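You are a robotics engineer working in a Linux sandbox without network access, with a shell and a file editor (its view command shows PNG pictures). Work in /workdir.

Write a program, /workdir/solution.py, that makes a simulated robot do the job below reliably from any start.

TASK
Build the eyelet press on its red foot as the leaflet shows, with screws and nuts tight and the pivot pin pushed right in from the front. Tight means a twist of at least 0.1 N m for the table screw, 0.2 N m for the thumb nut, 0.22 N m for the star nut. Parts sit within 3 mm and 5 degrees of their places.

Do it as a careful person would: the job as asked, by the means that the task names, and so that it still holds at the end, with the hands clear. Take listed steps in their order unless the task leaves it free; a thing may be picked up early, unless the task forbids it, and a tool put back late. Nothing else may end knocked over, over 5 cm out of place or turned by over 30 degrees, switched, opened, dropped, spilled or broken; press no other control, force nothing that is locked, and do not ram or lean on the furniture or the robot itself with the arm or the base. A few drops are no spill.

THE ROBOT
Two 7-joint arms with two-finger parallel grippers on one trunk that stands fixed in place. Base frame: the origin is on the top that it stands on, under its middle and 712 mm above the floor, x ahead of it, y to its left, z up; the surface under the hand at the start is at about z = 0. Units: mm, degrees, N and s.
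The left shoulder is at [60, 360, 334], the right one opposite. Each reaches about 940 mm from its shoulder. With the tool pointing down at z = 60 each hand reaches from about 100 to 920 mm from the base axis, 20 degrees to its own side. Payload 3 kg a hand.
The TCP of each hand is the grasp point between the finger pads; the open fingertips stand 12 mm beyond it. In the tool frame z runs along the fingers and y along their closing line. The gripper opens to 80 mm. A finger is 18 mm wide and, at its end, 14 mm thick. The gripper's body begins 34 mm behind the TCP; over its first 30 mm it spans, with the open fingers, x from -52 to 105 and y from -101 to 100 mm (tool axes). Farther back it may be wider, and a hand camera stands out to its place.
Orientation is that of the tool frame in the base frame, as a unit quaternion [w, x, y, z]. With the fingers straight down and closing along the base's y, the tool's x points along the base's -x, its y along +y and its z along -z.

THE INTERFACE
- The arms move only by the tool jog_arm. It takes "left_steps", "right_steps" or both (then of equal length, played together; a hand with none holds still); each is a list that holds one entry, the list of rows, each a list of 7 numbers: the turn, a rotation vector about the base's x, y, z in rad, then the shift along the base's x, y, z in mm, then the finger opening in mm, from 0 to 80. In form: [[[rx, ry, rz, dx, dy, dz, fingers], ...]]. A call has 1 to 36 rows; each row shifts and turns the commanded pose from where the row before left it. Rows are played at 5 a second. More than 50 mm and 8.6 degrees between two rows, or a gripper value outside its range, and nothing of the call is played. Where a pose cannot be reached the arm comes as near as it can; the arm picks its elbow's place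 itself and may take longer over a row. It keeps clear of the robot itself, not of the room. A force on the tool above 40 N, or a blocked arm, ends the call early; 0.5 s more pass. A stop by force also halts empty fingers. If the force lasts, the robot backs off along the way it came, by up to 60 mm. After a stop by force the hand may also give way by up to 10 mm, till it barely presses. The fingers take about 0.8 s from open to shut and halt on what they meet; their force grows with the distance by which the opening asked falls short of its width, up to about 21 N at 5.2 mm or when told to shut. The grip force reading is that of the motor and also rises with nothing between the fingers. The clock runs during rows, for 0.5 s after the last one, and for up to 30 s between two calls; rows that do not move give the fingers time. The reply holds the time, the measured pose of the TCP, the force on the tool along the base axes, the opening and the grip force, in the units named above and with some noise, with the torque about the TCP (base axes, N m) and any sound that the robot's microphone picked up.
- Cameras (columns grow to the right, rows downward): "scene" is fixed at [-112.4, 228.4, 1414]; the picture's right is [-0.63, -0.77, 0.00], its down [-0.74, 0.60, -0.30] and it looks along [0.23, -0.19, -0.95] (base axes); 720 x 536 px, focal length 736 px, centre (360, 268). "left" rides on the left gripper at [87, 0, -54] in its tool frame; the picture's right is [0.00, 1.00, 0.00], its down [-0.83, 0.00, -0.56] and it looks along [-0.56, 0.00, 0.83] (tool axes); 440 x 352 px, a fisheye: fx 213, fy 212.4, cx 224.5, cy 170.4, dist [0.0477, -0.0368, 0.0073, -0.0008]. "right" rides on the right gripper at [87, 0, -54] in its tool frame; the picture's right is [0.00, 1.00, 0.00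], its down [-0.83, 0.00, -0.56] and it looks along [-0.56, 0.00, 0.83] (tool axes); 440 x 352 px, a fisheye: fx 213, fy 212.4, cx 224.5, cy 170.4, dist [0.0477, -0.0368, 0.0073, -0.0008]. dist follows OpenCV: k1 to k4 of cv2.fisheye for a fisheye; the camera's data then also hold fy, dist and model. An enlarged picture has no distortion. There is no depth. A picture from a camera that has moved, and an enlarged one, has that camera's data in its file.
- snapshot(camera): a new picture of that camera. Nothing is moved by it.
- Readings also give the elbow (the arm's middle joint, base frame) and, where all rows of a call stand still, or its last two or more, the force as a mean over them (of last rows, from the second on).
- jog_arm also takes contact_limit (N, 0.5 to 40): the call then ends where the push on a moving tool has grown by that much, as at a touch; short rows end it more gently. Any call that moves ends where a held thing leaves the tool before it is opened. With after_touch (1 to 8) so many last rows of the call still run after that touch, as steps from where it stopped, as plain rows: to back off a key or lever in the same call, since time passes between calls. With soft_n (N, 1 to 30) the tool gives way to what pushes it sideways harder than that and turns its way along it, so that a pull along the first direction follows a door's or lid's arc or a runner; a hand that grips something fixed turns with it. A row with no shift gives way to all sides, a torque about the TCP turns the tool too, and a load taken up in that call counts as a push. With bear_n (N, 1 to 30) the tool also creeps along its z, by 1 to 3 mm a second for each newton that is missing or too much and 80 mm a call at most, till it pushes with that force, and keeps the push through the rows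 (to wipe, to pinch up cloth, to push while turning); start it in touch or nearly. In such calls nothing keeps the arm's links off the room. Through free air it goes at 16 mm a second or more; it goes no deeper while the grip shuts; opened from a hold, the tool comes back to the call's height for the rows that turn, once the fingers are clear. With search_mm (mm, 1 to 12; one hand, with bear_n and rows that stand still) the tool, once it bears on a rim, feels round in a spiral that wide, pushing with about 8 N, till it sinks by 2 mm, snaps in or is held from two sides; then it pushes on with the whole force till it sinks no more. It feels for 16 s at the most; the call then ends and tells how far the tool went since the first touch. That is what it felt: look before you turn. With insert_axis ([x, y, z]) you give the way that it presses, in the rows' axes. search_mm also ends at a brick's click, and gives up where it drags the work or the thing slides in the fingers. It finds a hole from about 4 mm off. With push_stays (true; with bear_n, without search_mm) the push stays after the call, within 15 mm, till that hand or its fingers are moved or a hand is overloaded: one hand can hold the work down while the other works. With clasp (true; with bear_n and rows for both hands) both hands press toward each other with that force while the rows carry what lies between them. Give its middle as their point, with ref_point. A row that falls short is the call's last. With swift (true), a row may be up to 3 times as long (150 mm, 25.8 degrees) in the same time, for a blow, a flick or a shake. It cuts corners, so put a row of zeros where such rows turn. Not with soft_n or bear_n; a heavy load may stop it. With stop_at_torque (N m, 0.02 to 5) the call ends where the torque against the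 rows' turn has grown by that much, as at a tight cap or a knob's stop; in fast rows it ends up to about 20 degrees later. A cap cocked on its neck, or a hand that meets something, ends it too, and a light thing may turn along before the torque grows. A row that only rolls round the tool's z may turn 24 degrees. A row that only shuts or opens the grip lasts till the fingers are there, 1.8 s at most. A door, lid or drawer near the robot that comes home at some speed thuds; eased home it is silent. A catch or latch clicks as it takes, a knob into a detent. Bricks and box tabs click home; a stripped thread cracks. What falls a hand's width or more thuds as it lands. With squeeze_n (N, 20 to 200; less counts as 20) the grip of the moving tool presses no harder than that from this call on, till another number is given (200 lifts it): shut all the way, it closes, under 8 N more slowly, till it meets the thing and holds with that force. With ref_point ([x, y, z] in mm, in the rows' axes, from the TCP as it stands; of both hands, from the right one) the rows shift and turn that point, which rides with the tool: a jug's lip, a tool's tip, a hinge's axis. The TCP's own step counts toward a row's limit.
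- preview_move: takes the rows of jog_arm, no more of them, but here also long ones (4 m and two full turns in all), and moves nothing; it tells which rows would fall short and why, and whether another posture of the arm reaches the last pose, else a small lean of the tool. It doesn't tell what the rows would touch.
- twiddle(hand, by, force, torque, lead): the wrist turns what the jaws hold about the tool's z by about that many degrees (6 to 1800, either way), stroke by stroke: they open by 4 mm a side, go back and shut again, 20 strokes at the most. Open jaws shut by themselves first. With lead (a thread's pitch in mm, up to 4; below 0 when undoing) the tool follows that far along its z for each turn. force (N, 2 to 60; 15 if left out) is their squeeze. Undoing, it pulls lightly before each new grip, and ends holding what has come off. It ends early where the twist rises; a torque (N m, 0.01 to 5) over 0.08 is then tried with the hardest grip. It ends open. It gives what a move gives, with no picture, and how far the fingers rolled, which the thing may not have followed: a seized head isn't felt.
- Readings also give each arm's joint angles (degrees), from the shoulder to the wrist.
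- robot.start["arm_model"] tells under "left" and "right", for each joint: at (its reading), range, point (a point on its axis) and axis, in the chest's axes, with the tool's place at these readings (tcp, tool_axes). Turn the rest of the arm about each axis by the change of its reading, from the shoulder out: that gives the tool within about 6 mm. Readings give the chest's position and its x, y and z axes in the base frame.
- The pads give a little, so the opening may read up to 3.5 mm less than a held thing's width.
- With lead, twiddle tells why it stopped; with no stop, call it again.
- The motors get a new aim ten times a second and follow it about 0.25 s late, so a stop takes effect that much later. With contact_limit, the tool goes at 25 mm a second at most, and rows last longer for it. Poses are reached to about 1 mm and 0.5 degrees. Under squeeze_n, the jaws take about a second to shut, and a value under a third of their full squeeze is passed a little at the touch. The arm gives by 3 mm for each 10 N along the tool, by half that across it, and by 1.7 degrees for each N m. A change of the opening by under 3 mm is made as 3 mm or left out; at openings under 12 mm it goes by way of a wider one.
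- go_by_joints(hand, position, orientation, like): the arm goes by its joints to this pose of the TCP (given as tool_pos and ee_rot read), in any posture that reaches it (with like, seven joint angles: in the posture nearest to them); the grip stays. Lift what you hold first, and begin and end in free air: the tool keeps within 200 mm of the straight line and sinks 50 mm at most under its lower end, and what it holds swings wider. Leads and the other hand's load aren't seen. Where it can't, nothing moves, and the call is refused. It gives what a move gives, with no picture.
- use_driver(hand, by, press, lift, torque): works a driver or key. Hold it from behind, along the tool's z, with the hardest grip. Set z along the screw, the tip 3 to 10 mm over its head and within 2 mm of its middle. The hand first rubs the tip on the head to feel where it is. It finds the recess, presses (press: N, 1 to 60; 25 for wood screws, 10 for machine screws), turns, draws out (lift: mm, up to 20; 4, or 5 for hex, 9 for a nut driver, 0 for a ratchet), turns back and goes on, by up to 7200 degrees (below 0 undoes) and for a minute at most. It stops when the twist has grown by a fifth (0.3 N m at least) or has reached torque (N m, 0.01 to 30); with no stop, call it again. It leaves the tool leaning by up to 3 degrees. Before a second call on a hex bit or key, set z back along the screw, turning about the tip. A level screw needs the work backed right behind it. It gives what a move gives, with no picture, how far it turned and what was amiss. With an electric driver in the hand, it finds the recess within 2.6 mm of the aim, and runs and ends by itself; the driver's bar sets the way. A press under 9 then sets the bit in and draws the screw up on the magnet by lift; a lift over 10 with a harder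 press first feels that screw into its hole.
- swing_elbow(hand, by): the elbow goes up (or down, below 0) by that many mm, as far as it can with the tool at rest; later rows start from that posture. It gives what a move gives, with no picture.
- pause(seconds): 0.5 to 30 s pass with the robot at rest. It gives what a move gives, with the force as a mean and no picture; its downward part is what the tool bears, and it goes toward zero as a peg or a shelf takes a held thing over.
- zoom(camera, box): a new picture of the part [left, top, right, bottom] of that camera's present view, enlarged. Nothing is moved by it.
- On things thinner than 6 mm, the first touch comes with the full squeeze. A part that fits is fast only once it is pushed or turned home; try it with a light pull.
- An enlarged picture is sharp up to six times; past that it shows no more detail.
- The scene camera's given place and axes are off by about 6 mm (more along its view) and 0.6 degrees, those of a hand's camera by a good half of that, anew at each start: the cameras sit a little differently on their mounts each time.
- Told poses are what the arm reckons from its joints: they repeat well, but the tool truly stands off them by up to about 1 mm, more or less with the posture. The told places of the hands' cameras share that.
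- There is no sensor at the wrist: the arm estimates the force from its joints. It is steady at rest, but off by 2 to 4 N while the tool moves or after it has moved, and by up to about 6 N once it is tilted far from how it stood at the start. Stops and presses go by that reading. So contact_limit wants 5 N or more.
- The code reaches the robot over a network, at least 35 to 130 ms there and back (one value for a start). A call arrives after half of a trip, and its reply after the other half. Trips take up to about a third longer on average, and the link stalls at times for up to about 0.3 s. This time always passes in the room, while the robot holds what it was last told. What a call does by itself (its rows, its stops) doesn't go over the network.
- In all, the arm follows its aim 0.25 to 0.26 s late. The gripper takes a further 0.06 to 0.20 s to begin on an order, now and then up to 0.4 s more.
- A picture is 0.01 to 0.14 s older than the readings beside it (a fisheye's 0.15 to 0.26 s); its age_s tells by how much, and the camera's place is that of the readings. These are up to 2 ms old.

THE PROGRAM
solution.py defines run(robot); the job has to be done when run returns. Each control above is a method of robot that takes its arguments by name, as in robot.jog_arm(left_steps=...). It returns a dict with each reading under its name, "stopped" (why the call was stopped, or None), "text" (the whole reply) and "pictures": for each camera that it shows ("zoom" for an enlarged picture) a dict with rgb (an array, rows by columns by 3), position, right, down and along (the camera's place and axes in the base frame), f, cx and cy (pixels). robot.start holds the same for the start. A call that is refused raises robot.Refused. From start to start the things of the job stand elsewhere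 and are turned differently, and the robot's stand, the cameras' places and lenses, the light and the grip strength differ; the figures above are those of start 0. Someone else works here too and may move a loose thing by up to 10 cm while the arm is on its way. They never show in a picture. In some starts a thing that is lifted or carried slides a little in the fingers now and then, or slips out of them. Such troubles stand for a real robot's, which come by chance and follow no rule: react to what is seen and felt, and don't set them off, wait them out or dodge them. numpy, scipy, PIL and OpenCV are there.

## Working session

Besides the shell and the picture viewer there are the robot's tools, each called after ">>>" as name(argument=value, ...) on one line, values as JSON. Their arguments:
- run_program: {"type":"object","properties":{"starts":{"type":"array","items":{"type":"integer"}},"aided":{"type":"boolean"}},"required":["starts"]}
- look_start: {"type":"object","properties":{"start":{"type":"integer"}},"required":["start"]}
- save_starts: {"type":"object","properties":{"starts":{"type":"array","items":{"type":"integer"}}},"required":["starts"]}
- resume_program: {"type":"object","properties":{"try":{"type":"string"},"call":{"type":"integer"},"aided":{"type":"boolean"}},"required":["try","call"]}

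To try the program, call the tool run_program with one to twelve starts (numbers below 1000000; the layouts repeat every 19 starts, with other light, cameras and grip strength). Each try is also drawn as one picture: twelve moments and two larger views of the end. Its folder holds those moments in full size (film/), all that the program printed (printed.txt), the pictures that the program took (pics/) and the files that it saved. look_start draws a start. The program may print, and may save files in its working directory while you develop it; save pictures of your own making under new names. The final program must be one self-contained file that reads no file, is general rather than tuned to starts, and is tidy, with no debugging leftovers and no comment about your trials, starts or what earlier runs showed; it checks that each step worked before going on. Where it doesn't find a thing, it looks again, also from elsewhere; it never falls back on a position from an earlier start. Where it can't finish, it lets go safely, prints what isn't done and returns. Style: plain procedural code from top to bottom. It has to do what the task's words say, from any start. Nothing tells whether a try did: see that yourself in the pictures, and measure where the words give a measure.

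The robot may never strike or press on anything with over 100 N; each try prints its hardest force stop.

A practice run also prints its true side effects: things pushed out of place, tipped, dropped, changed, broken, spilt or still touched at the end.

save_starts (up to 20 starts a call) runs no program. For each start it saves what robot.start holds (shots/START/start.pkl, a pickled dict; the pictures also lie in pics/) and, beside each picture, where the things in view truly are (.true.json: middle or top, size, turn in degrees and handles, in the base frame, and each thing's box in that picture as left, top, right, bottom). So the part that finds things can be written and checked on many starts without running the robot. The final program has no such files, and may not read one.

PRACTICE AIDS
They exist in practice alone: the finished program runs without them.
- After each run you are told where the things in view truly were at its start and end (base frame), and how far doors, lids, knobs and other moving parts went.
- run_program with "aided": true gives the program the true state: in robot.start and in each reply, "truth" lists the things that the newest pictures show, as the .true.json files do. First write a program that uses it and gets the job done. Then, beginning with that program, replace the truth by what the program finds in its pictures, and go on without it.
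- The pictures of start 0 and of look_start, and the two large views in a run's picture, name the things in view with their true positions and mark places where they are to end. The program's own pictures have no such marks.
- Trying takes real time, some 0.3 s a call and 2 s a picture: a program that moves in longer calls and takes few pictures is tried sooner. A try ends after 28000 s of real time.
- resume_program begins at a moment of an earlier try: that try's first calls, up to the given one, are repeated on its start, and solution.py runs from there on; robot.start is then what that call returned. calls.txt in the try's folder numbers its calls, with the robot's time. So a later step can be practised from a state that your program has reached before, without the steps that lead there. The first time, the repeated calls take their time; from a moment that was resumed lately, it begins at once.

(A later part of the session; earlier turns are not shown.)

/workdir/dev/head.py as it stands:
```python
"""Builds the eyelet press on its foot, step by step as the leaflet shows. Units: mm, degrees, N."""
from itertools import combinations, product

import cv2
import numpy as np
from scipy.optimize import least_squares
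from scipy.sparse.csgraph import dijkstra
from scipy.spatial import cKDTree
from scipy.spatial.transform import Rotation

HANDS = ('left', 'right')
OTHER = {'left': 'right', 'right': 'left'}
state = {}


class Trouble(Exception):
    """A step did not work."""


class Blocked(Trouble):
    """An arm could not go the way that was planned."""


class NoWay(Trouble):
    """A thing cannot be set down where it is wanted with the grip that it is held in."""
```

```bash
cd /workdir && cat tmp/sh.py tmp/crop.py; sed -n 1,50p runs/067_start124/log.txt | cut -c1-200; cat dev/find.py
```

```text
exec(open('dev/offl.py').read())
r=glob.glob(f'runs/{sys.argv[1]}*')[0][5:];d=dumpof(r);restore(d)
ns=[n for a in sys.argv[2:] for n in (range(int(a.split('-')[0]),int(a.split('-')[1])+1) if '-' in a else [int(a)])]
sheet([overlay(vw(d['views'][n]),[],1) for n in ns],cols=int(os.environ.get('C',6)),size=int(os.environ.get('S',280)))
exec(open('dev/offl.py').read())
r=glob.glob(f'runs/{sys.argv[1]}*')[0][5:];d=dumpof(r);restore(d)
a,b=int(sys.argv[2]),int(sys.argv[3]);p=np.array([float(x) for x in sys.argv[4].split(',')]);R=float(sys.argv[5]) if len(sys.argv)>5 else 70
ims=[]
for w in d['views']:
    if a<=w['call']<=b:
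        v=vw(w);c=carry(inv(eye_of(v)),p)
        if c[2]<20: continue
        u=project(v,c[None])[0];h,wd=v['rgb'].shape[:2]
        if 10<u[0]<wd-10 and 10<u[1]<h-10:
            s=int(R*v['f']/c[2]);im=cv2.getRectSubPix((255*(v['rgb']/255.)**.7).astype(np.uint8)[:,:,::-1],(2*s,2*s),tuple(map(float,u)))
            im=cv2.resize(im,(400,400),interpolation=cv2.INTER_CUBIC);cv2.putText(im,'%s %d c%d'%(v['camera'],w['n'],w['call']),(5,15),0,.5,(255,0,255),1);ims.append(im)
print(len(ims))
sheet(ims[:int(os.environ.get('N',8))],cols=4,size=360)
[91 40s]    found foot (332.3 62.7 3.0 | -89.8 0.0 0.0) 0.43 0.26 0.24 0.20
[91 40s]    found leaflet (493.5 -58.7 1.9 | -0.2 0.0 -0.0) 0.42 0.37 0.22 0.21
[91 40s]    found fan (452.0 446.2 1.6 | 9.0 -0.0 -0.0) 0.37 0.22 0.20 0.12
[109 70s]    fit foot [73]  d [-0.34  0.2   5.06] [ 0.05 -0.05  0.11] score 0.66 sight 0.23
[109 70s]    fit foot [74]  d [-0.39  2.6   4.96] [-0.06 -0.03  0.06] score 0.63 sight 0.42
[109 70s]    fit foot [75]  d [-1.96 -1.26  5.74] [-0.01  0.11  0.02] score 0.64 sight 0.17
[109 70s]    fit foot [76]  d [-1.79  1.75  5.61] [-0.03 -0.02 -0.01] score 0.66 sight 0.52
[109 70s]    fit foot [77]  d [-0.26 -3.78  5.03] [0.08 0.12 0.08] score 0.77 sight 0.39
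[109 70s]    fit foot [78]  d [-0.26  1.72  5.16] [0.   0.16 0.05] score 0.70 sight 0.37
[109 70s]    fit foot [79]  d [ 1.24 -1.65  5.44] [ 0.02 -0.04  0.02] score 0.56 sight 0.17
[109 70s]    fit foot [80]  d [1.18 1.22 5.16] [-0.15  0.03  0.04] score 0.60 sight 0.52
[131 103s]    fit foot [81]  d [-1.72 -1.79 -6.49] [ 0.01  0.03 -0.13] score 0.23 sight 0.32
[131 103s]    fit foot [82]  d [-0.24 -4.33 -6.58] [-0.21  0.28 -0.09] score 0.64 sight 0.47
[131 103s]    fit foot [84]  d [ 2.69 -2.29 -5.98] [-0.28  0.   -0.15] score 0.68 sight 0.57
[131 103s]    fit foot [85]  d [ 0.12  4.7  -6.15] [ 0.17 -0.02 -0.13] score 0.73 sight 0.41
[131 103s]    fit foot [86]  d [ 0.16 -0.13 -6.45] [ 0.03 -0.22 -0.15] score 0.70 sight 0.37
[131 103s]    fit foot [87]  d [-1.19  2.32 -5.65] [ 0.04 -0.09 -0.15] score 0.52 sight 0.18
[131 103s]    fit foot [88]  d [-1.41 -0.66 -5.8 ] [ 0.13  0.17 -0.12] score 0.61 sight 0.50
[131 103s]    fit foot [8]  d [-1.   -0.05  1.31] [-0.11 -0.25  0.46] score 0.63 sight 1.00
[131 103s]    fit leaflet [16, 17, 29, 30, 43, 44, 57, 58, 71, 72]  d [-1.12 -3.    0.01] [0.   0.   0.85] score 0.36 sight 7.75
[131 103s]    fit fan [16, 17, 29, 30, 43, 44, 57, 58, 71, 72]  d [ 1.22 -0.02 -0.  ] [ 0.   -0.    2.78] score 0.33 sight 5.14
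[131 103s]    fit fan [16, 17, 29, 30, 43, 44, 57, 58, 71, 72]  d [-1.25  4.12 -0.  ] [-0.   -0.    1.49] score 0.36 sight 5.08
[131 103s]    fit fan [16, 17, 29, 30, 43, 44, 57, 58, 71, 72]  d [-0.95  1.14 -0.  ] [-0.   -0.    0.13] score 0.40 sight 5.11
[131 103s]    fit fan [16, 17, 29, 30, 43, 44, 57, 58, 71, 72]  d [-1.76  1.32 -0.  ] [-0.   -0.   -1.38] score 0.37 sight 5.10
[131 103s]    fit fan [16, 17, 29, 30, 43, 44, 57, 58, 71, 72]  d [ 0.64 -2.97 -0.  ] [-0.   -0.   -0.46] score 0.30 sight 5.09
[131 103s]    found table (273.1 164.1 1.3 | 168.1 -0.0 0.0) 0.79 0.37 0.32 0.29
[131 103s]    found tube (518.6 258.2 -0.0 | 5.8 0.0 -0.0) 0.74 0.22 0.21 0.21
[131 103s]    found star (204.0 -278.2 0.7 | 21.2 -0.0 0.0) 0.70 0.38 0.23 0.18
[131 103s]    found collar (225.7 249.9 2.0 | -0.0 -0.0 -0.0) 0.70 0.33 0.30 0.24
[131 103s]    found lever (475.6 -333.0 12.2 | 171.7 -1.9 0.1) 0.64 0.34 0.32 0.26
[131 103s]    found tray (347.4 -210.0 1.5 | -96.7 0.0 0.0) 0.62 0.00
[131 103s]    found anvil (247.6 -387.2 0.7 | -0.0 -0.0 -0.0) 0.60 0.27 0.17 0.17
[131 103s]    found driver (203.8 -23.4 11.7 | -75.5 3.2 -0.1) 0.56 0.30 0.11 0.06
[131 103s]    found arm (413.9 245.8 0.8 | -87.4 -0.0 0.0) 0.55 0.42 0.24 0.18
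[131 103s]    found spring (187.0 165.1 2.2 | 0.0 -0.0 0.0) 0.51 0.28
[131 103s]    found thumb (118.1 -54.8 1.3 | -0.0 -0.0 0.0) 0.48 0.24 0.18 0.13
[131 103s]    found guide (289.2 -408.9 -1.5 | 0.8 0.0 -0.0) 0.40 0.37 0.31 0.30
[131 103s] MARK take_stock parts
[131 103s] plan_move table <dict> [[0 (333.4 64.4 20.0 | -89.8 0.0 0.0)] [0 (333.4 64.4 20.0 | 90.2 -0.0 -0.0)]] [(0.0 0.0 0.0 | 0.0 0.0 0.0)] 25.00 <function firm at 0x7f5323282160> 36  -> <right til
[136 142s]    fit table [89]  d [ 0.05 -0.08 -0.02] [0.   0.   0.21] score 0.56 sight 1.00
[138 148s]    fit table [90]  d [-0.04 -0.08 -0.  ] [ 0.   -0.    0.05] score 0.60 sight 1.00
[144 157s]    fit table [91] hold d [-0.14 -0.11 -0.01] [ 0.02 -0.12  0.  ] score 0.61 sight 0.79
[146 165s] take table <right tilt 15 cost 1 5 wait -45 at (273.1 164.1 15.7 | -11.9 15.0 -0.0) top [273. 164. 161.]>  -> None cpu 0.3
[146 165s] MARK held table
[149 169s]    fit table [92] hold d [ 0.08 -0.17  0.46] [ 0.05 -0.14  0.02] score 0.73 sight 0.79
[150 174s] bring right [[0 (333.4 64.4 20.0 | -89.8 0.0 0.0)] [0 (333.4 64.4 20.0 | 90.2 -0.0 -0.0)]] [(0.0 0.0 0.0 | 0.0 0.0 0.0)] 25.00  -> <right tilt 15 cost 1 0 wait -45 at (333.3 64.6 36.6 | 90.
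[153 176s]    fit table [94] hold d [ 0.28 -0.26  0.04] [ 0.06  0.09 -0.  ] score 0.68 sight 0.79
[153 176s]    fit table [93, 94] hold d [ 0.34 -0.35  0.  ] [0.07 0.09 0.02] score 0.73 sight 1.61
[154 176s]    fit foot [93, 94, 95]  d [0.51 0.32 0.02] [0.   0.   0.06] score 0.57 sight 0.47
[160 184s] aim right table (0.0 0.0 0.0 | 180.0 0.0 0.0) [-0. -0. -1.]  -> (333.5 65.2 36.6 | -89.7 -14.9 179.9) cpu 0.3
CORNERS = unit(np.array([[x, y, z] for x in (-1, 0, 1) for y in (-1, 0, 1) for z in (-1, 0, 1) if 0 < x * x + y * y + z * z < 3.]))


def robot_solids(camera):
    """The planes and bounding balls of the robot's parts, as things that hide."""
    balls = np.concatenate([STAND, *[arm_balls(hand, read(hand, 'joint angles'))[1][0, :17 if hand == camera else None] for hand in HANDS]])
    planes = np.dstack([np.tile(CORNERS, (len(balls), 1, 1)), -balls[:, :3] @ CORNERS.T - balls[:, 3:]])
    for hand in HANDS:
        boxes = hand_boxes(float(read(hand, 'width')))
        for low, high in np.r_[boxes[:4 if hand == camera else None], boxes[:3] * [1, -1, 1]]:
            middle, half = (low + high) / 2, np.abs(high - low) / 2 + .7
            planes = np.r_[planes, [np.c_[CORNERS, -CORNERS @ middle - np.abs(CORNERS) @ half] @ inv(tool(hand))]]
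            balls = np.r_[balls, [[*carry(tool(hand), middle), np.linalg.norm(half)]]]
    return planes, balls


def look(camera, point, radius):
    """An enlarged picture of a point's surroundings, or None if the camera doesn't have it in view."""
    lens = state['lens'][camera]
    local = carry(inv((tool(camera) if camera in HANDS else np.eye(4)) @ lens['place'] @ state['mount'][camera]), point)
    off = np.arctan2(np.hypot(*local[:2]), local[2])
    if off > 1.2:
        return None
    if lens.get('model') == 'fisheye':
        bent, distance = off * (1 + np.dot(lens['dist'], off ** np.arange(2, 9, 2))), np.linalg.norm(local)
    else:
        bent, distance = np.tan(off), local[2]
    pixel = lens['f'] * bent * unit(local[:2]) + [lens['cx'], lens['cy']]
    size, half = np.array(lens['rgb'].shape[1::-1]), lens['f'] * min(.8, radius / distance)
    if (pixel < 8 - .5 * half).any() or (pixel > size - 8 + .5 * half).any():
        return None
    box = np.r_[np.maximum(pixel - half, 0), np.minimum(pixel + half, size)]
    try:
        view = make_view(camera, ask('zoom', camera=camera, box=box.tolist())['pictures']['zoom'])
    except state['robot'].Refused:
        return None
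    return dict(view, aim=np.array(point, float), robot=robot_solids(camera))


def pictures(camera, point, radius):
    """Like look, as a list that may be empty."""
    view = look(camera, point, radius)
    return [view] if view else []


def regard(camera, name, pose, margin=15):
    """A close picture of a thing, in a list that is empty if the camera doesn't have it in view."""
    ball = ball_of(name, pose)
    return pictures(camera, ball[:3], max(35, ball[3]) + margin)


def all_things():
    return {**state['things'], **{name: tool(hand) @ hold for hand, (name, hold) in state['held'].items()}}


def screened(view, name, pose, things):
    """The view, with the solids that may hide this thing in it."""
    planes, balls = ([part] for part in view['robot'])
    for other, place in things.items():
        if other != name:
            planes.append(model_of(other)['planes'] @ inv(place))
            balls.append(carry_balls(place[None], model_of(other)['balls'])[0])
    planes, balls, eye = np.concatenate(planes), np.concatenate(balls), eye_of(view)
    own = ball_of(name, pose)
    sight, offsets = own[:3] - eye[:3, 3], balls[:, :3] - eye[:3, 3]
    share = np.clip(offsets @ sight / (sight @ sight), 0, 1)
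    near = np.linalg.norm(offsets - share[:, None] * sight, axis=1) < balls[:, 3] + share * own[3]
    near &= (balls[:, 2] < 700) | (np.linalg.norm(offsets, axis=1) > balls[:, 3] + 70)
    return dict(view, blockers=planes[near] @ eye)


def settle(name, pose, views, spread, reaches=None, slack=0., things=None, about=None):
    """Fits a thing's pose to the views; gives it with its score and how much of the thing was in sight.

    The spread is (sideways, height, tilt, yaw), or six numbers in the frame about; slack is that of each camera place.
    """
    views = [screened(view, name, pose, all_things() if things is None else things) for view in views]
    middle = frame(ball_of(name, pose)[:3]) if about is None else about
    spread = np.array(spread)[[0, 0, 1, 2, 2, 3]] if about is None else spread
    stops = np.unique([np.round(view['told'][:3, 3]) for view in views], axis=0, return_inverse=True)[1].ravel()
    cameras = [inv(eye_of(view)) for view in views]

    def places(x):
        moved = middle @ nudge(x[:6]) @ inv(middle) @ pose
        return moved, [nudge([*x[6 + 3 * stop:9 + 3 * stop], 0, 0, 0]) @ moved for stop in stops]
    x = fit(model_of(name), views, lambda x: [camera @ place for camera, place in zip(cameras, places(x)[1])],
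            np.r_[spread, np.full(3 * stops.max() + 3, slack + .01)], reaches)
    moved, seen = places(x)
    colour_share = 0 if about is not None else .3 if things is None else 1
    score, share = np.array([evidence(name, place, view, colour_share) for place, view in zip(seen, views)]).T
    weight = np.where(share > .2, share ** 2, 0)
    return moved, score @ weight / (weight.sum() + .05), weight.sum()


def best_views(pose, views, name):
    """From each camera place, the picture that has the thing nearest its middle."""
    middle, chosen = ball_of(name, pose)[:3], {}
    for view in sorted(views, key=lambda view: -np.linalg.norm(view['aim'] - middle)):
        pixel = project(view, carry(inv(eye_of(view)), middle))
        if (pixel > 0).all() and (pixel < view['size']).all():
            chosen[tuple(np.round(view['told'][:3, 3]))] = view
    return list(chosen.values())


def overlap(name, pose, things):
    """Whether the thing would lie inside one of the others."""
    for other, place in things.items():
        for a, b, relative in ((name, other, inv(place) @ pose), (other, name, inv(pose) @ place)):
            planes = model_of(b)['planes']
            patch, skin = (-(planes[..., :3] @ carry(relative, points[::1 + len(points) // 300]).T + planes[..., 3:]).max(1).min(0)
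                           for points in (model_of(a)['patch'], model_of(a)['skin']))
            if other not in (name, 'tray') and (np.mean(patch > -1) > .4 or {a, b} <= set(SEATS) and np.mean(skin > 2.5) > .04):
                return True
    return False


def candidates(wanted, views, half, step=2., slack=1.5, count=4):
    """Rows of score, name and pose for the likeliest few of each wanted (name, resting pose, yaws); the best first."""
    guesses = sorted([(*guess, view) for view in views for guess in suggest(view, half, wanted, step)], key=lambda g: -g[0])
    names = list(dict.fromkeys(row[0] for row in wanted))
    known, rated = without(all_things(), *names), []
    for name in names:
        spread, checked, tried = (2 * step, 4, 2 if name in LYING else .01, 4), [], []
        for _, _, pose, view in [guess for guess in guesses if guess[1] == name][:10 * count]:
            if pose[0, 3] < BACK_WALL and not overlap(name, pose, known):
                pose, score, sight = settle(name, pose, [view], (step, .1, .01, 3), (5, 3), 0, known)
                checked.append((score * min(1, 2 * sight), pose))
        for _, pose in sorted(checked, key=lambda entry: -entry[0]):
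            seen = best_views(pose, views, name)
            if seen and len(tried) < count and not any(alike(pose, other, 12, 20) for other in tried):
                tried.append(pose)
                pose, score, sight = settle(name, pose, seen, spread, (10, 6, 4, 2), slack, known)
                rated.append((score * (.9 + .1 * min(sight, 2)), name, pose))
    return sorted(rated, key=lambda entry: -entry[0])


def find(names, views, half, step=2., slack=1.5):
    """Searches the views for the named things, standing upright, and notes those that it finds. Gives the names of the others."""
    missing = list(names)
    for score, name, pose in candidates([(name, *row) for name in names for row in UPRIGHT[name]], views, half, step, slack) if names else ():
        if name in missing and score > SURE.get(name, .4) and not overlap(name, pose, without(all_things(), *missing)):
            state['things'][name] = pose
            missing.remove(name)
    return missing
```

View /workdir/runs/067_start124/film.png

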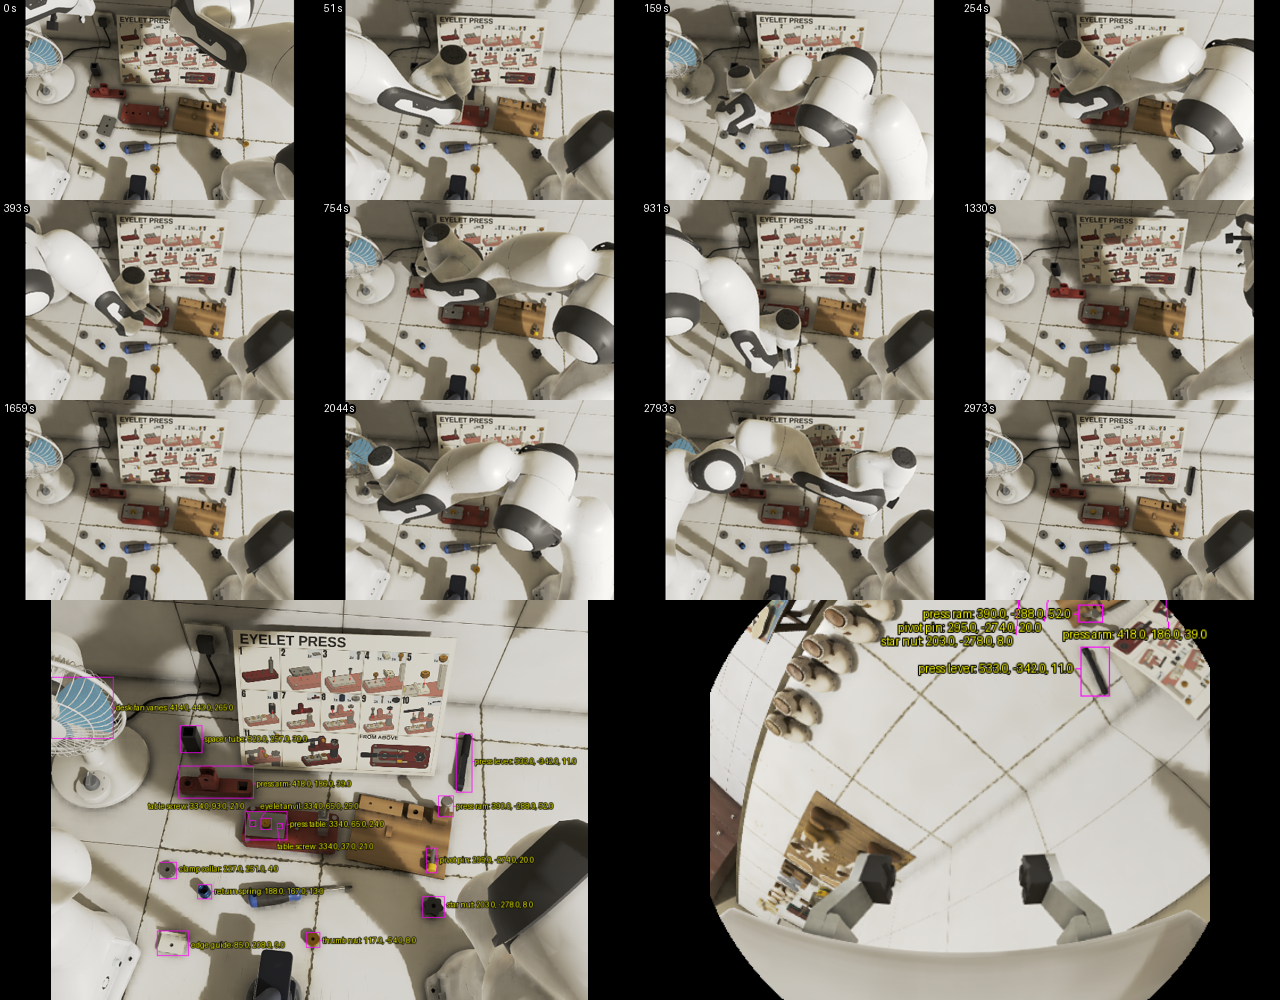

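```bash
cd /workdir && cat dev/see.py dev/offl.py; grep -n "guide" dev/parts.py dev/mod.py dev/head.py; python tmp/crop.py 067_start124 0 131 85,208,9 70
```

```text
def camera_pose(picture):
    pose = frame(picture['position'])
    pose[:3, :3] = Rotation.from_matrix(np.array([picture[k] for k in ('right', 'down', 'along')]).T).as_matrix()
    return pose


def make_view(camera, picture):
    """A picture with what the searches and fits need of it."""
    tone = cv2.GaussianBlur(np.log(picture['rgb'].astype(np.float32) + 25), (0, 0), .9)
    pixels = tone[::4, ::4].reshape(-1, 3)
    light = pixels.sum(1)
    white = np.median(pixels[(light >= np.quantile(light, .6)) & (light <= np.quantile(light, .95))], axis=0)
    state['whites'][camera].append(white)
    usual = np.median(state['whites'][camera][:30], axis=0)
    white = white if np.ptp(white - usual) < .12 else usual
    grain = np.quantile(np.linalg.norm(tone[::3, 2:] - tone[::3, :-2], axis=2), .35)
    return dict(camera=camera, told=camera_pose(picture), f=picture['f'], centre=np.array([picture['cx'], picture['cy']]), tone=tone,
                size=np.array(tone.shape[1::-1]), white=white, grain=max(.003, float(grain)))


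def eye_of(view):
    return view['told'] @ state['mount'][view['camera']]


def colours_of(view, pixels=None):
    """Lightness, warmth and redness against the picture's white."""
    tone = view['tone'] if pixels is None else view['tone'][pixels[:, 1], pixels[:, 0]]
    return (tone - view['white']) @ np.float32([[1 / 3, 1, .5], [1 / 3, 0, -1], [1 / 3, -1, .5]])


def colour_match(name, colours):
    low, high = np.float32(COLOURS[kind(name)]).T
    off = np.maximum(np.maximum(low - colours, colours - high), 0) / np.float32([.25, .12, .1])
    return np.exp(-.5 * dot(off, off))


def edge_maps(view, spread):
    """How clearly each pixel lies near an edge that runs in each of eight directions."""
    dx, dy = (cv2.Sobel(view['tone'], cv2.CV_32F, *order) / (4 * view['grain']) for order in ((1, 0), (0, 1)))
    xx, yy, xy = dot(dx, dx), dot(dy, dy), dot(dx, dy)
    power = xx + yy
    ridge = power / (power + 60) * (power > .6 * cv2.dilate(power, np.ones((5, 5))))
    double = np.arctan2(2 * xy, xx - yy)
    disk = cv2.getStructuringElement(cv2.MORPH_ELLIPSE, (2 * spread + 1,) * 2)
    maps = [cv2.dilate(ridge * np.clip(2.5 * np.cos(double - np.float32(k * np.pi / 4)) - 1.3, 0, 1), disk) for k in range(8)]
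    return {kind: m - .7 * cv2.blur(m, (12 * spread + 1,) * 2) for kind, m in enumerate(maps)}


def unbounded(view):
    return dict(view, size=view['size'] + 4000, centre=view['centre'] + 2000)


def suggest(view, half, wanted, step):
    """For each (name, resting pose, yaws), the likeliest poses within a square of the top round the view's aim."""
    eye, centre, reach, count = eye_of(view), view['aim'] * [1, 1, 0], 75, int(half / step)
    to_camera, size = inv(eye), 2 * count + 1
    maps = edge_maps(view, int(max(1, round(.75 * step * view['f'] / carry(to_camera, centre)[2]))))
    lens = np.array([[view['f'], 0, view['centre'][0] - .5], [0, view['f'], view['centre'][1] - .5], [0, 0, 1]])
    corner, colours, layers, found = centre - np.array([1, 1, 0]) * (count + reach) * step, colours_of(view), {}, []

    def tally(kinds, points):
        levels = np.round(points[:, 2] / (5 * step)) * 5 * step
        points = points + (points - eye[:3, 3]) * ((levels - points[:, 2]) / (points[:, 2] - eye[2, 3]))[:, None]
        offsets = np.clip(np.round((points - centre)[:, :2] / step).astype(int) + reach, 0, 2 * reach)
        total = np.zeros((size, size), np.float32)
        for kind, level, (i, j) in zip(kinds, levels.tolist(), offsets.tolist()):
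            if (kind, level) not in layers:
                warp = lens @ (to_camera @ np.array([[step, 0, 0, 0], [0, step, 0, 0], [*corner[:2], level, 1]]).T)[:3]
                layers[kind, level] = cv2.warpPerspective(maps[kind], warp, (size + 2 * reach,) * 2,
                                                          flags=cv2.WARP_INVERSE_MAP | cv2.INTER_LINEAR)
            total += layers[kind, level][j:j + size, i:i + size]
        return total / len(points)
    for name, rest, yaws in wanted:
        model = model_of(name)
        maps[name] = cv2.blur(colour_match(name, colours), (3, 3))
        centred = frame(-ball_of(name, rest)[:3] * [1, 1, 0]) @ rest
        probes = model['patch'][np.linspace(0, len(model['patch']) - 1, 10).astype(int)]
        best, best_yaw = np.zeros((2, size, size), np.float32)
        for yaw in yaws:
            pose = frame(centre, yaw) @ centred
            tint = np.minimum(1, 1.5 * tally([name] * 10, carry(pose, probes)))
            if tint.max() < .7:
                continue
            index = in_sight(model, unbounded(view), to_camera @ pose)
            if len(index) < 12:
                continue
            total = np.cumsum(model['weight'][index])
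            index = index[np.searchsorted(total, (np.arange(72) + .5) / 72 * total[-1])]
            points = model['points'][index]
            along = np.subtract(*project(view, carry(to_camera @ pose, [points + model['along'][index], points])))
            kinds = np.round(np.arctan2(-along[:, 0], along[:, 1]) * 8 / np.pi).astype(int) % 8
            votes = tint * tally(kinds.tolist(), carry(pose, points))
            best_yaw[votes > best] = yaw
            best = np.maximum(best, votes)
        peaks = np.argwhere((best == cv2.dilate(best, np.ones((11, 11)))) & (best > max(.14, .75 * best.max())))
        for j, i in sorted(peaks, key=lambda peak: -best[tuple(peak)])[:3]:
            found.append((best[j, i], name, frame(centre + (np.array([i, j, count]) - count) * step, best_yaw[j, i]) @ centred))
    return found


def evidence(name, pose, view, colour_share):
    """How well a picture bears out the thing at this pose, from 0 to 1, and the share of it that is in sight."""
    model, to_camera = model_of(name), inv(eye_of(view)) @ pose
    index = in_sight(model, view, to_camera, view['blockers'])
    patch = carry(to_camera, model['patch'])
    pixels = project(view, patch[~hidden(patch, np.zeros(3), view['blockers'])]).astype(int)
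    pixels = pixels[(pixels >= 0).all(1) & (pixels < view['size']).all(1)]
    if len(index) < 12 or len(pixels) < 12:
        return 0., 0.
    weight = model['weight'][index]
    _, normal, strength = edge_profiles(model, view, to_camera, index, 8)
    peaks = np.where(strength > .8 * cv2.dilate(strength, np.ones((1, 5))), strength ** 2 / (strength ** 2 + 30), 0)
    hits = cv2.dilate(peaks, np.ones((1, 3)))
    support = hits[:, 9] - .5 * hits[:, [1, 3, 15, 17]].mean(1)
    overall = weight @ support / weight.sum()
    facing = weight * (disc(2, sides=8)[:4] @ normal.T) ** 8 / weight.sum()
    weakest = ((facing @ support + .02 * overall) / (facing.sum(1) + .02)).min()
    colour = np.median(colours_of(view, pixels), axis=0)
    share = weight.sum() / model['weight'][in_sight(model, unbounded(view), to_camera)].sum()
    return max(0., overall + weakest) / 2 * (1 - colour_share * (1 - colour_match(name, colour)) if colour_share else 1), share
# offline: loads all final modules; restore(run, mark) sets state from a dump
import pickle,time,sys,glob,os
for f in 'head geo kin mod parts fit see body io plan find change survey grasp handle drive job'.split():
    if os.path.exists(f'/workdir/dev/{f}.py'): exec(compile(open(f'/workdir/dev/{f}.py').read(),f+'.py','exec'))
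np.set_printoptions(precision=2,suppress=True,linewidth=170)
def pp(T): return '(%.1f %.1f %.1f | %.1f %.1f %.1f)' % (*T[:3, 3], *Rotation.from_matrix(T[:3, :3]).as_euler('ZYX', degrees=True))
def dumpof(run): return pickle.load(open(glob.glob(f'/workdir/runs/{run}*/dump.pkl')[-1] if '_' not in str(run) else f'/workdir/runs/{run}/dump.pkl','rb'))
def restore(d,mark=-1):
    m=d['marks'][mark] if isinstance(mark,int) else [x for x in d['marks'] if x[0]==mark][-1]
    state.clear();state.update(pickle.loads(pickle.dumps(m[2])));state.setdefault('reading',{});state.setdefault('whites',dict(left=[],right=[],scene=[]))
def vw(w):
    rgb=cv2.imdecode(w['jpg'],1);t=w['told']
    v=make_view(w['camera'],dict(rgb=rgb,position=t[:3,3],right=t[:3,0],down=t[:3,1],along=t[:3,2],f=w['f'],cx=w['centre'][0],cy=w['centre'][1]))
    return dict(w,tone=v['tone'],rgb=rgb)
def overlay(v,items=(),k=1,things=None):
    im=cv2.resize((255*(v['rgb']/255.)**.7).astype(np.uint8)[:,:,::-1],None,fx=k,fy=k,interpolation=cv2.INTER_CUBIC)
    for n,T in items:
        w=screened(v,n,T,things if things is not None else dict(items));m=model_of(n);to=inv(eye_of(v))@T
        for u in project(v,carry(to,m['points'][in_sight(m,w,to,w['blockers'])])): cv2.circle(im,tuple(int(a) for a in (u*k-.5)*16),10,(0,255,0),-1,cv2.LINE_AA,4)
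    cv2.putText(im,'%s %s'%(v['camera'],v.get('n')),(im.shape[1]//2-40,14),0,.5,(255,0,255),1)
    return im
def sheet(ims,out='tmp/a.png',cols=4,size=440):
    ims=[cv2.resize(i[:,(i.shape[1]-i.shape[0])//2:][:,:i.shape[0]],(size,size),interpolation=cv2.INTER_AREA) for i in ims]
    while len(ims)%cols: ims.append(ims[0]*0)
    cv2.imwrite(out,np.vstack([np.hstack(ims[i:i+cols]) for i in range(0,len(ims),cols)]))
dev/parts.py:30:    guide=build(prism(oblong(36, 48, corner=2), 0, 10), prism(oblong(5, 48, -15.5), 10, 18, 'ts'), hole(disc(6.6, 4), 10)),
dev/parts.py:52:               guide=((-.6, .3), (0, .22), NEUTRAL), spring=((-1.3, -.6), (-.55, -.25), (-.03, .08)),
dev/parts.py:60:               table=[(LEVEL, range(0, 180, 6))], guide=[(LEVEL, range(0, 360, 9))], tube=[(LEVEL, range(0, 90, 10))],
dev/parts.py:67:              guide=[(90, 0), (-90, 0), (14.5, 180), (0, 90), (0, -90)], tube=[(90, 0)], arm=[(0, 92), (0, -92)], spring=[(90, 0)],
dev/parts.py:77:             anvil=('foot', frame((0, 0, 7.5)), 20.5), guide=('foot', frame((59, 0, 20)), 20.5),
16
```

```bash
cd /workdir && cat dev/fit.py
```

```text
def project(view, points):
    """Pixels of points that are given in the camera's frame."""
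    return points[..., :2] / np.maximum(points[..., 2:], 1.) * view['f'] + view['centre']


def hidden(points, eye, planes):
    """Which points have a solid between them and the eye."""
    if not len(planes) or not len(points):
        return np.zeros(len(points), bool)
    start = planes[..., :3] @ points.T + planes[..., 3:]
    slope = (planes[..., :3] @ eye + planes[..., 3])[..., None] - start
    cut = -start / np.where(np.abs(slope) < 1e-9, 1e-9, slope)
    enter = np.where(slope <= -1e-9, cut, 0).max(1)
    leave = np.where(slope > -1e-9, cut, 1).min(1)
    return (leave > enter).any(0)


def in_sight(model, view, to_camera, blockers=None):
    """Indices of the model's edge samples that the picture shows; blockers are planes in the camera's frame."""
    eye = inv(to_camera)[:3, 3]
    ray = unit(eye - model['points'])
    one, two = dot(ray, model['face1']), dot(ray, model['face2'])
    seen = np.where(model['smooth'], one * two < 0, np.maximum(one, two) > .05)
    points = carry(to_camera, model['points'])
    pixels = project(view, points)
    seen &= (points[:, 2] > 20) & (pixels > 4).all(1) & (pixels < view['size'] - 4).all(1)
    seen &= np.abs(dot(ray, model['along'])) < .985
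    index = np.flatnonzero(seen)
    index = index[~hidden(model['points'][index], eye, model['planes'])]
    if blockers is not None:
        index = index[~hidden(points[index], np.zeros(3), blockers)]
    return index


def edge_profiles(model, view, to_camera, index, reach):
    """Pixels and normals of the samples, and the edge strength along each normal, a pixel a step."""
    pixels = project(view, carry(to_camera, model['points'][index]))
    ahead = project(view, carry(to_camera, model['points'][index] + .1 * model['along'][index]))
    along = unit(ahead - pixels)
    normal = along[:, ::-1] * [1, -1]
    line = pixels[:, None] - .5 + np.arange(-reach - 2, reach + 3)[:, None] * normal[:, None]
    colours = sum(cv2.remap(view['tone'], (line + s * along[:, None]).astype(np.float32), None, cv2.INTER_LINEAR,
                            borderMode=cv2.BORDER_REPLICATE) for s in (-2, 0, 2)) / 3
    return pixels, normal, np.linalg.norm(colours[:, 2:] - colours[:, :-2], axis=2) / view['grain']


def nearest_edges(strength, reach):
    """For each profile, the offset and the sureness of its likeliest edge."""
    left, mid, right = strength[:, :-2], strength[:, 1:-1], strength[:, 2:]
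    offsets = np.arange(-reach, reach + 1)
    sure = np.where((mid >= left) & (mid > right), mid * mid / (mid * mid + 30), 0)
    merit = sure * np.minimum(mid, 60) ** .3 / (1 + (1.5 * offsets / reach) ** 2)
    pick = np.arange(len(mid)), merit.argmax(1)
    shift = .5 * (left[pick] - right[pick]) / np.minimum(left[pick] - 2 * mid[pick] + right[pick], -1e-6)
    return offsets[pick[1]] + np.clip(shift, -.5, .5), sure[pick]


def rough_fit(model, views, placed, spread):
    """Of many unknowns drawn within the spread, those that lay most of the model on edges."""
    best, samples = np.zeros(len(spread)), []
    steps = [placed(.1 * e) for e in np.eye(len(best))]
    for k, (view, to_camera) in enumerate(zip(views, placed(best))):
        index = in_sight(model, view, to_camera, view.get('blockers'))
        if len(index) >= 8:
            index = index[::1 + len(index) // 150]
            pixels, normal, _ = edge_profiles(model, view, to_camera, index, 1)
            slopes = 10 * np.array([project(view, carry(step[k], model['points'][index])) - pixels for step in steps])
            kinds = np.round(np.arctan2(normal[:, 1], normal[:, 0]) * 8 / np.pi).astype(int) % 8
            samples.append((np.array(list(edge_maps(view, 1).values())), kinds, pixels, slopes, model['weight'][index]))
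    for share in (1, .5, .25, .1):
        tries = np.r_[[best], best + share * spread * state['chance'].normal(size=(600, len(best)))]
        merit = -.01 * dot(tries / spread, tries / spread)
        for maps, kinds, pixels, slopes, weight in samples:
            spots = np.clip(pixels + np.tensordot(tries, slopes, 1), 0, np.array(maps.shape[:0:-1]) - 1).astype(int)
            merit += maps[kinds, spots[..., 1], spots[..., 0]] @ weight / weight.sum() / len(samples)
        best = tries[merit.argmax()]
    return best


def fit(model, views, placed, spread, reaches=None):
    """The unknowns that lay the model's edges on the pictures' edges.

    placed(x) gives the model's pose in each view's camera frame; spread is how far each unknown may be from 0.
    Edges are sought within each of the reaches (pixels) in turn, or without them within the whole spread.
    """
    spread = np.array(spread, float)
    x = np.zeros(len(spread)) if reaches else rough_fit(model, views, placed, spread)
    for reach in reaches or (5, 4, 3, 2, 2):
        matches = []
        for view, to_camera in zip(views, placed(x)):
            index = in_sight(model, view, to_camera, view.get('blockers'))
            if len(index) < 8:
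                matches.append((np.zeros((0, 3)), np.zeros((0, 2)), np.zeros(0), np.zeros(0)))
                continue
            pixels, normal, strength = edge_profiles(model, view, to_camera, index, reach)
            offset, sure = nearest_edges(strength, reach)
            weight = model['weight'][index]
            matches.append((model['points'][index], normal, dot(normal, pixels) + offset, sure * weight / weight.mean()))

        def misses(values):
            return np.concatenate([dot(m[1], project(view, carry(to_camera, m[0]))) - m[2]
                                   for m, view, to_camera in zip(matches, views, placed(values))])
        weight = np.concatenate([m[3] for m in matches])
        miss = misses(x)
        slopes = np.array([(misses(x + 1e-3 * e) - miss) * 1e3 for e in np.eye(len(x))]).T
        step = np.zeros(len(x))
        for scale in np.maximum(reach * np.array([.6, .4, .3, .2, .2]), .7):
            w = weight / (1 + ((miss + slopes @ step) / scale) ** 2) ** 2 / (9 + scale ** 2)
            step = -np.linalg.solve(slopes.T @ (slopes * w[:, None]) + np.diag(spread ** -2),
                                    slopes.T @ (w * miss) + x / spread ** 2)
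        x = x + step
    return x
```

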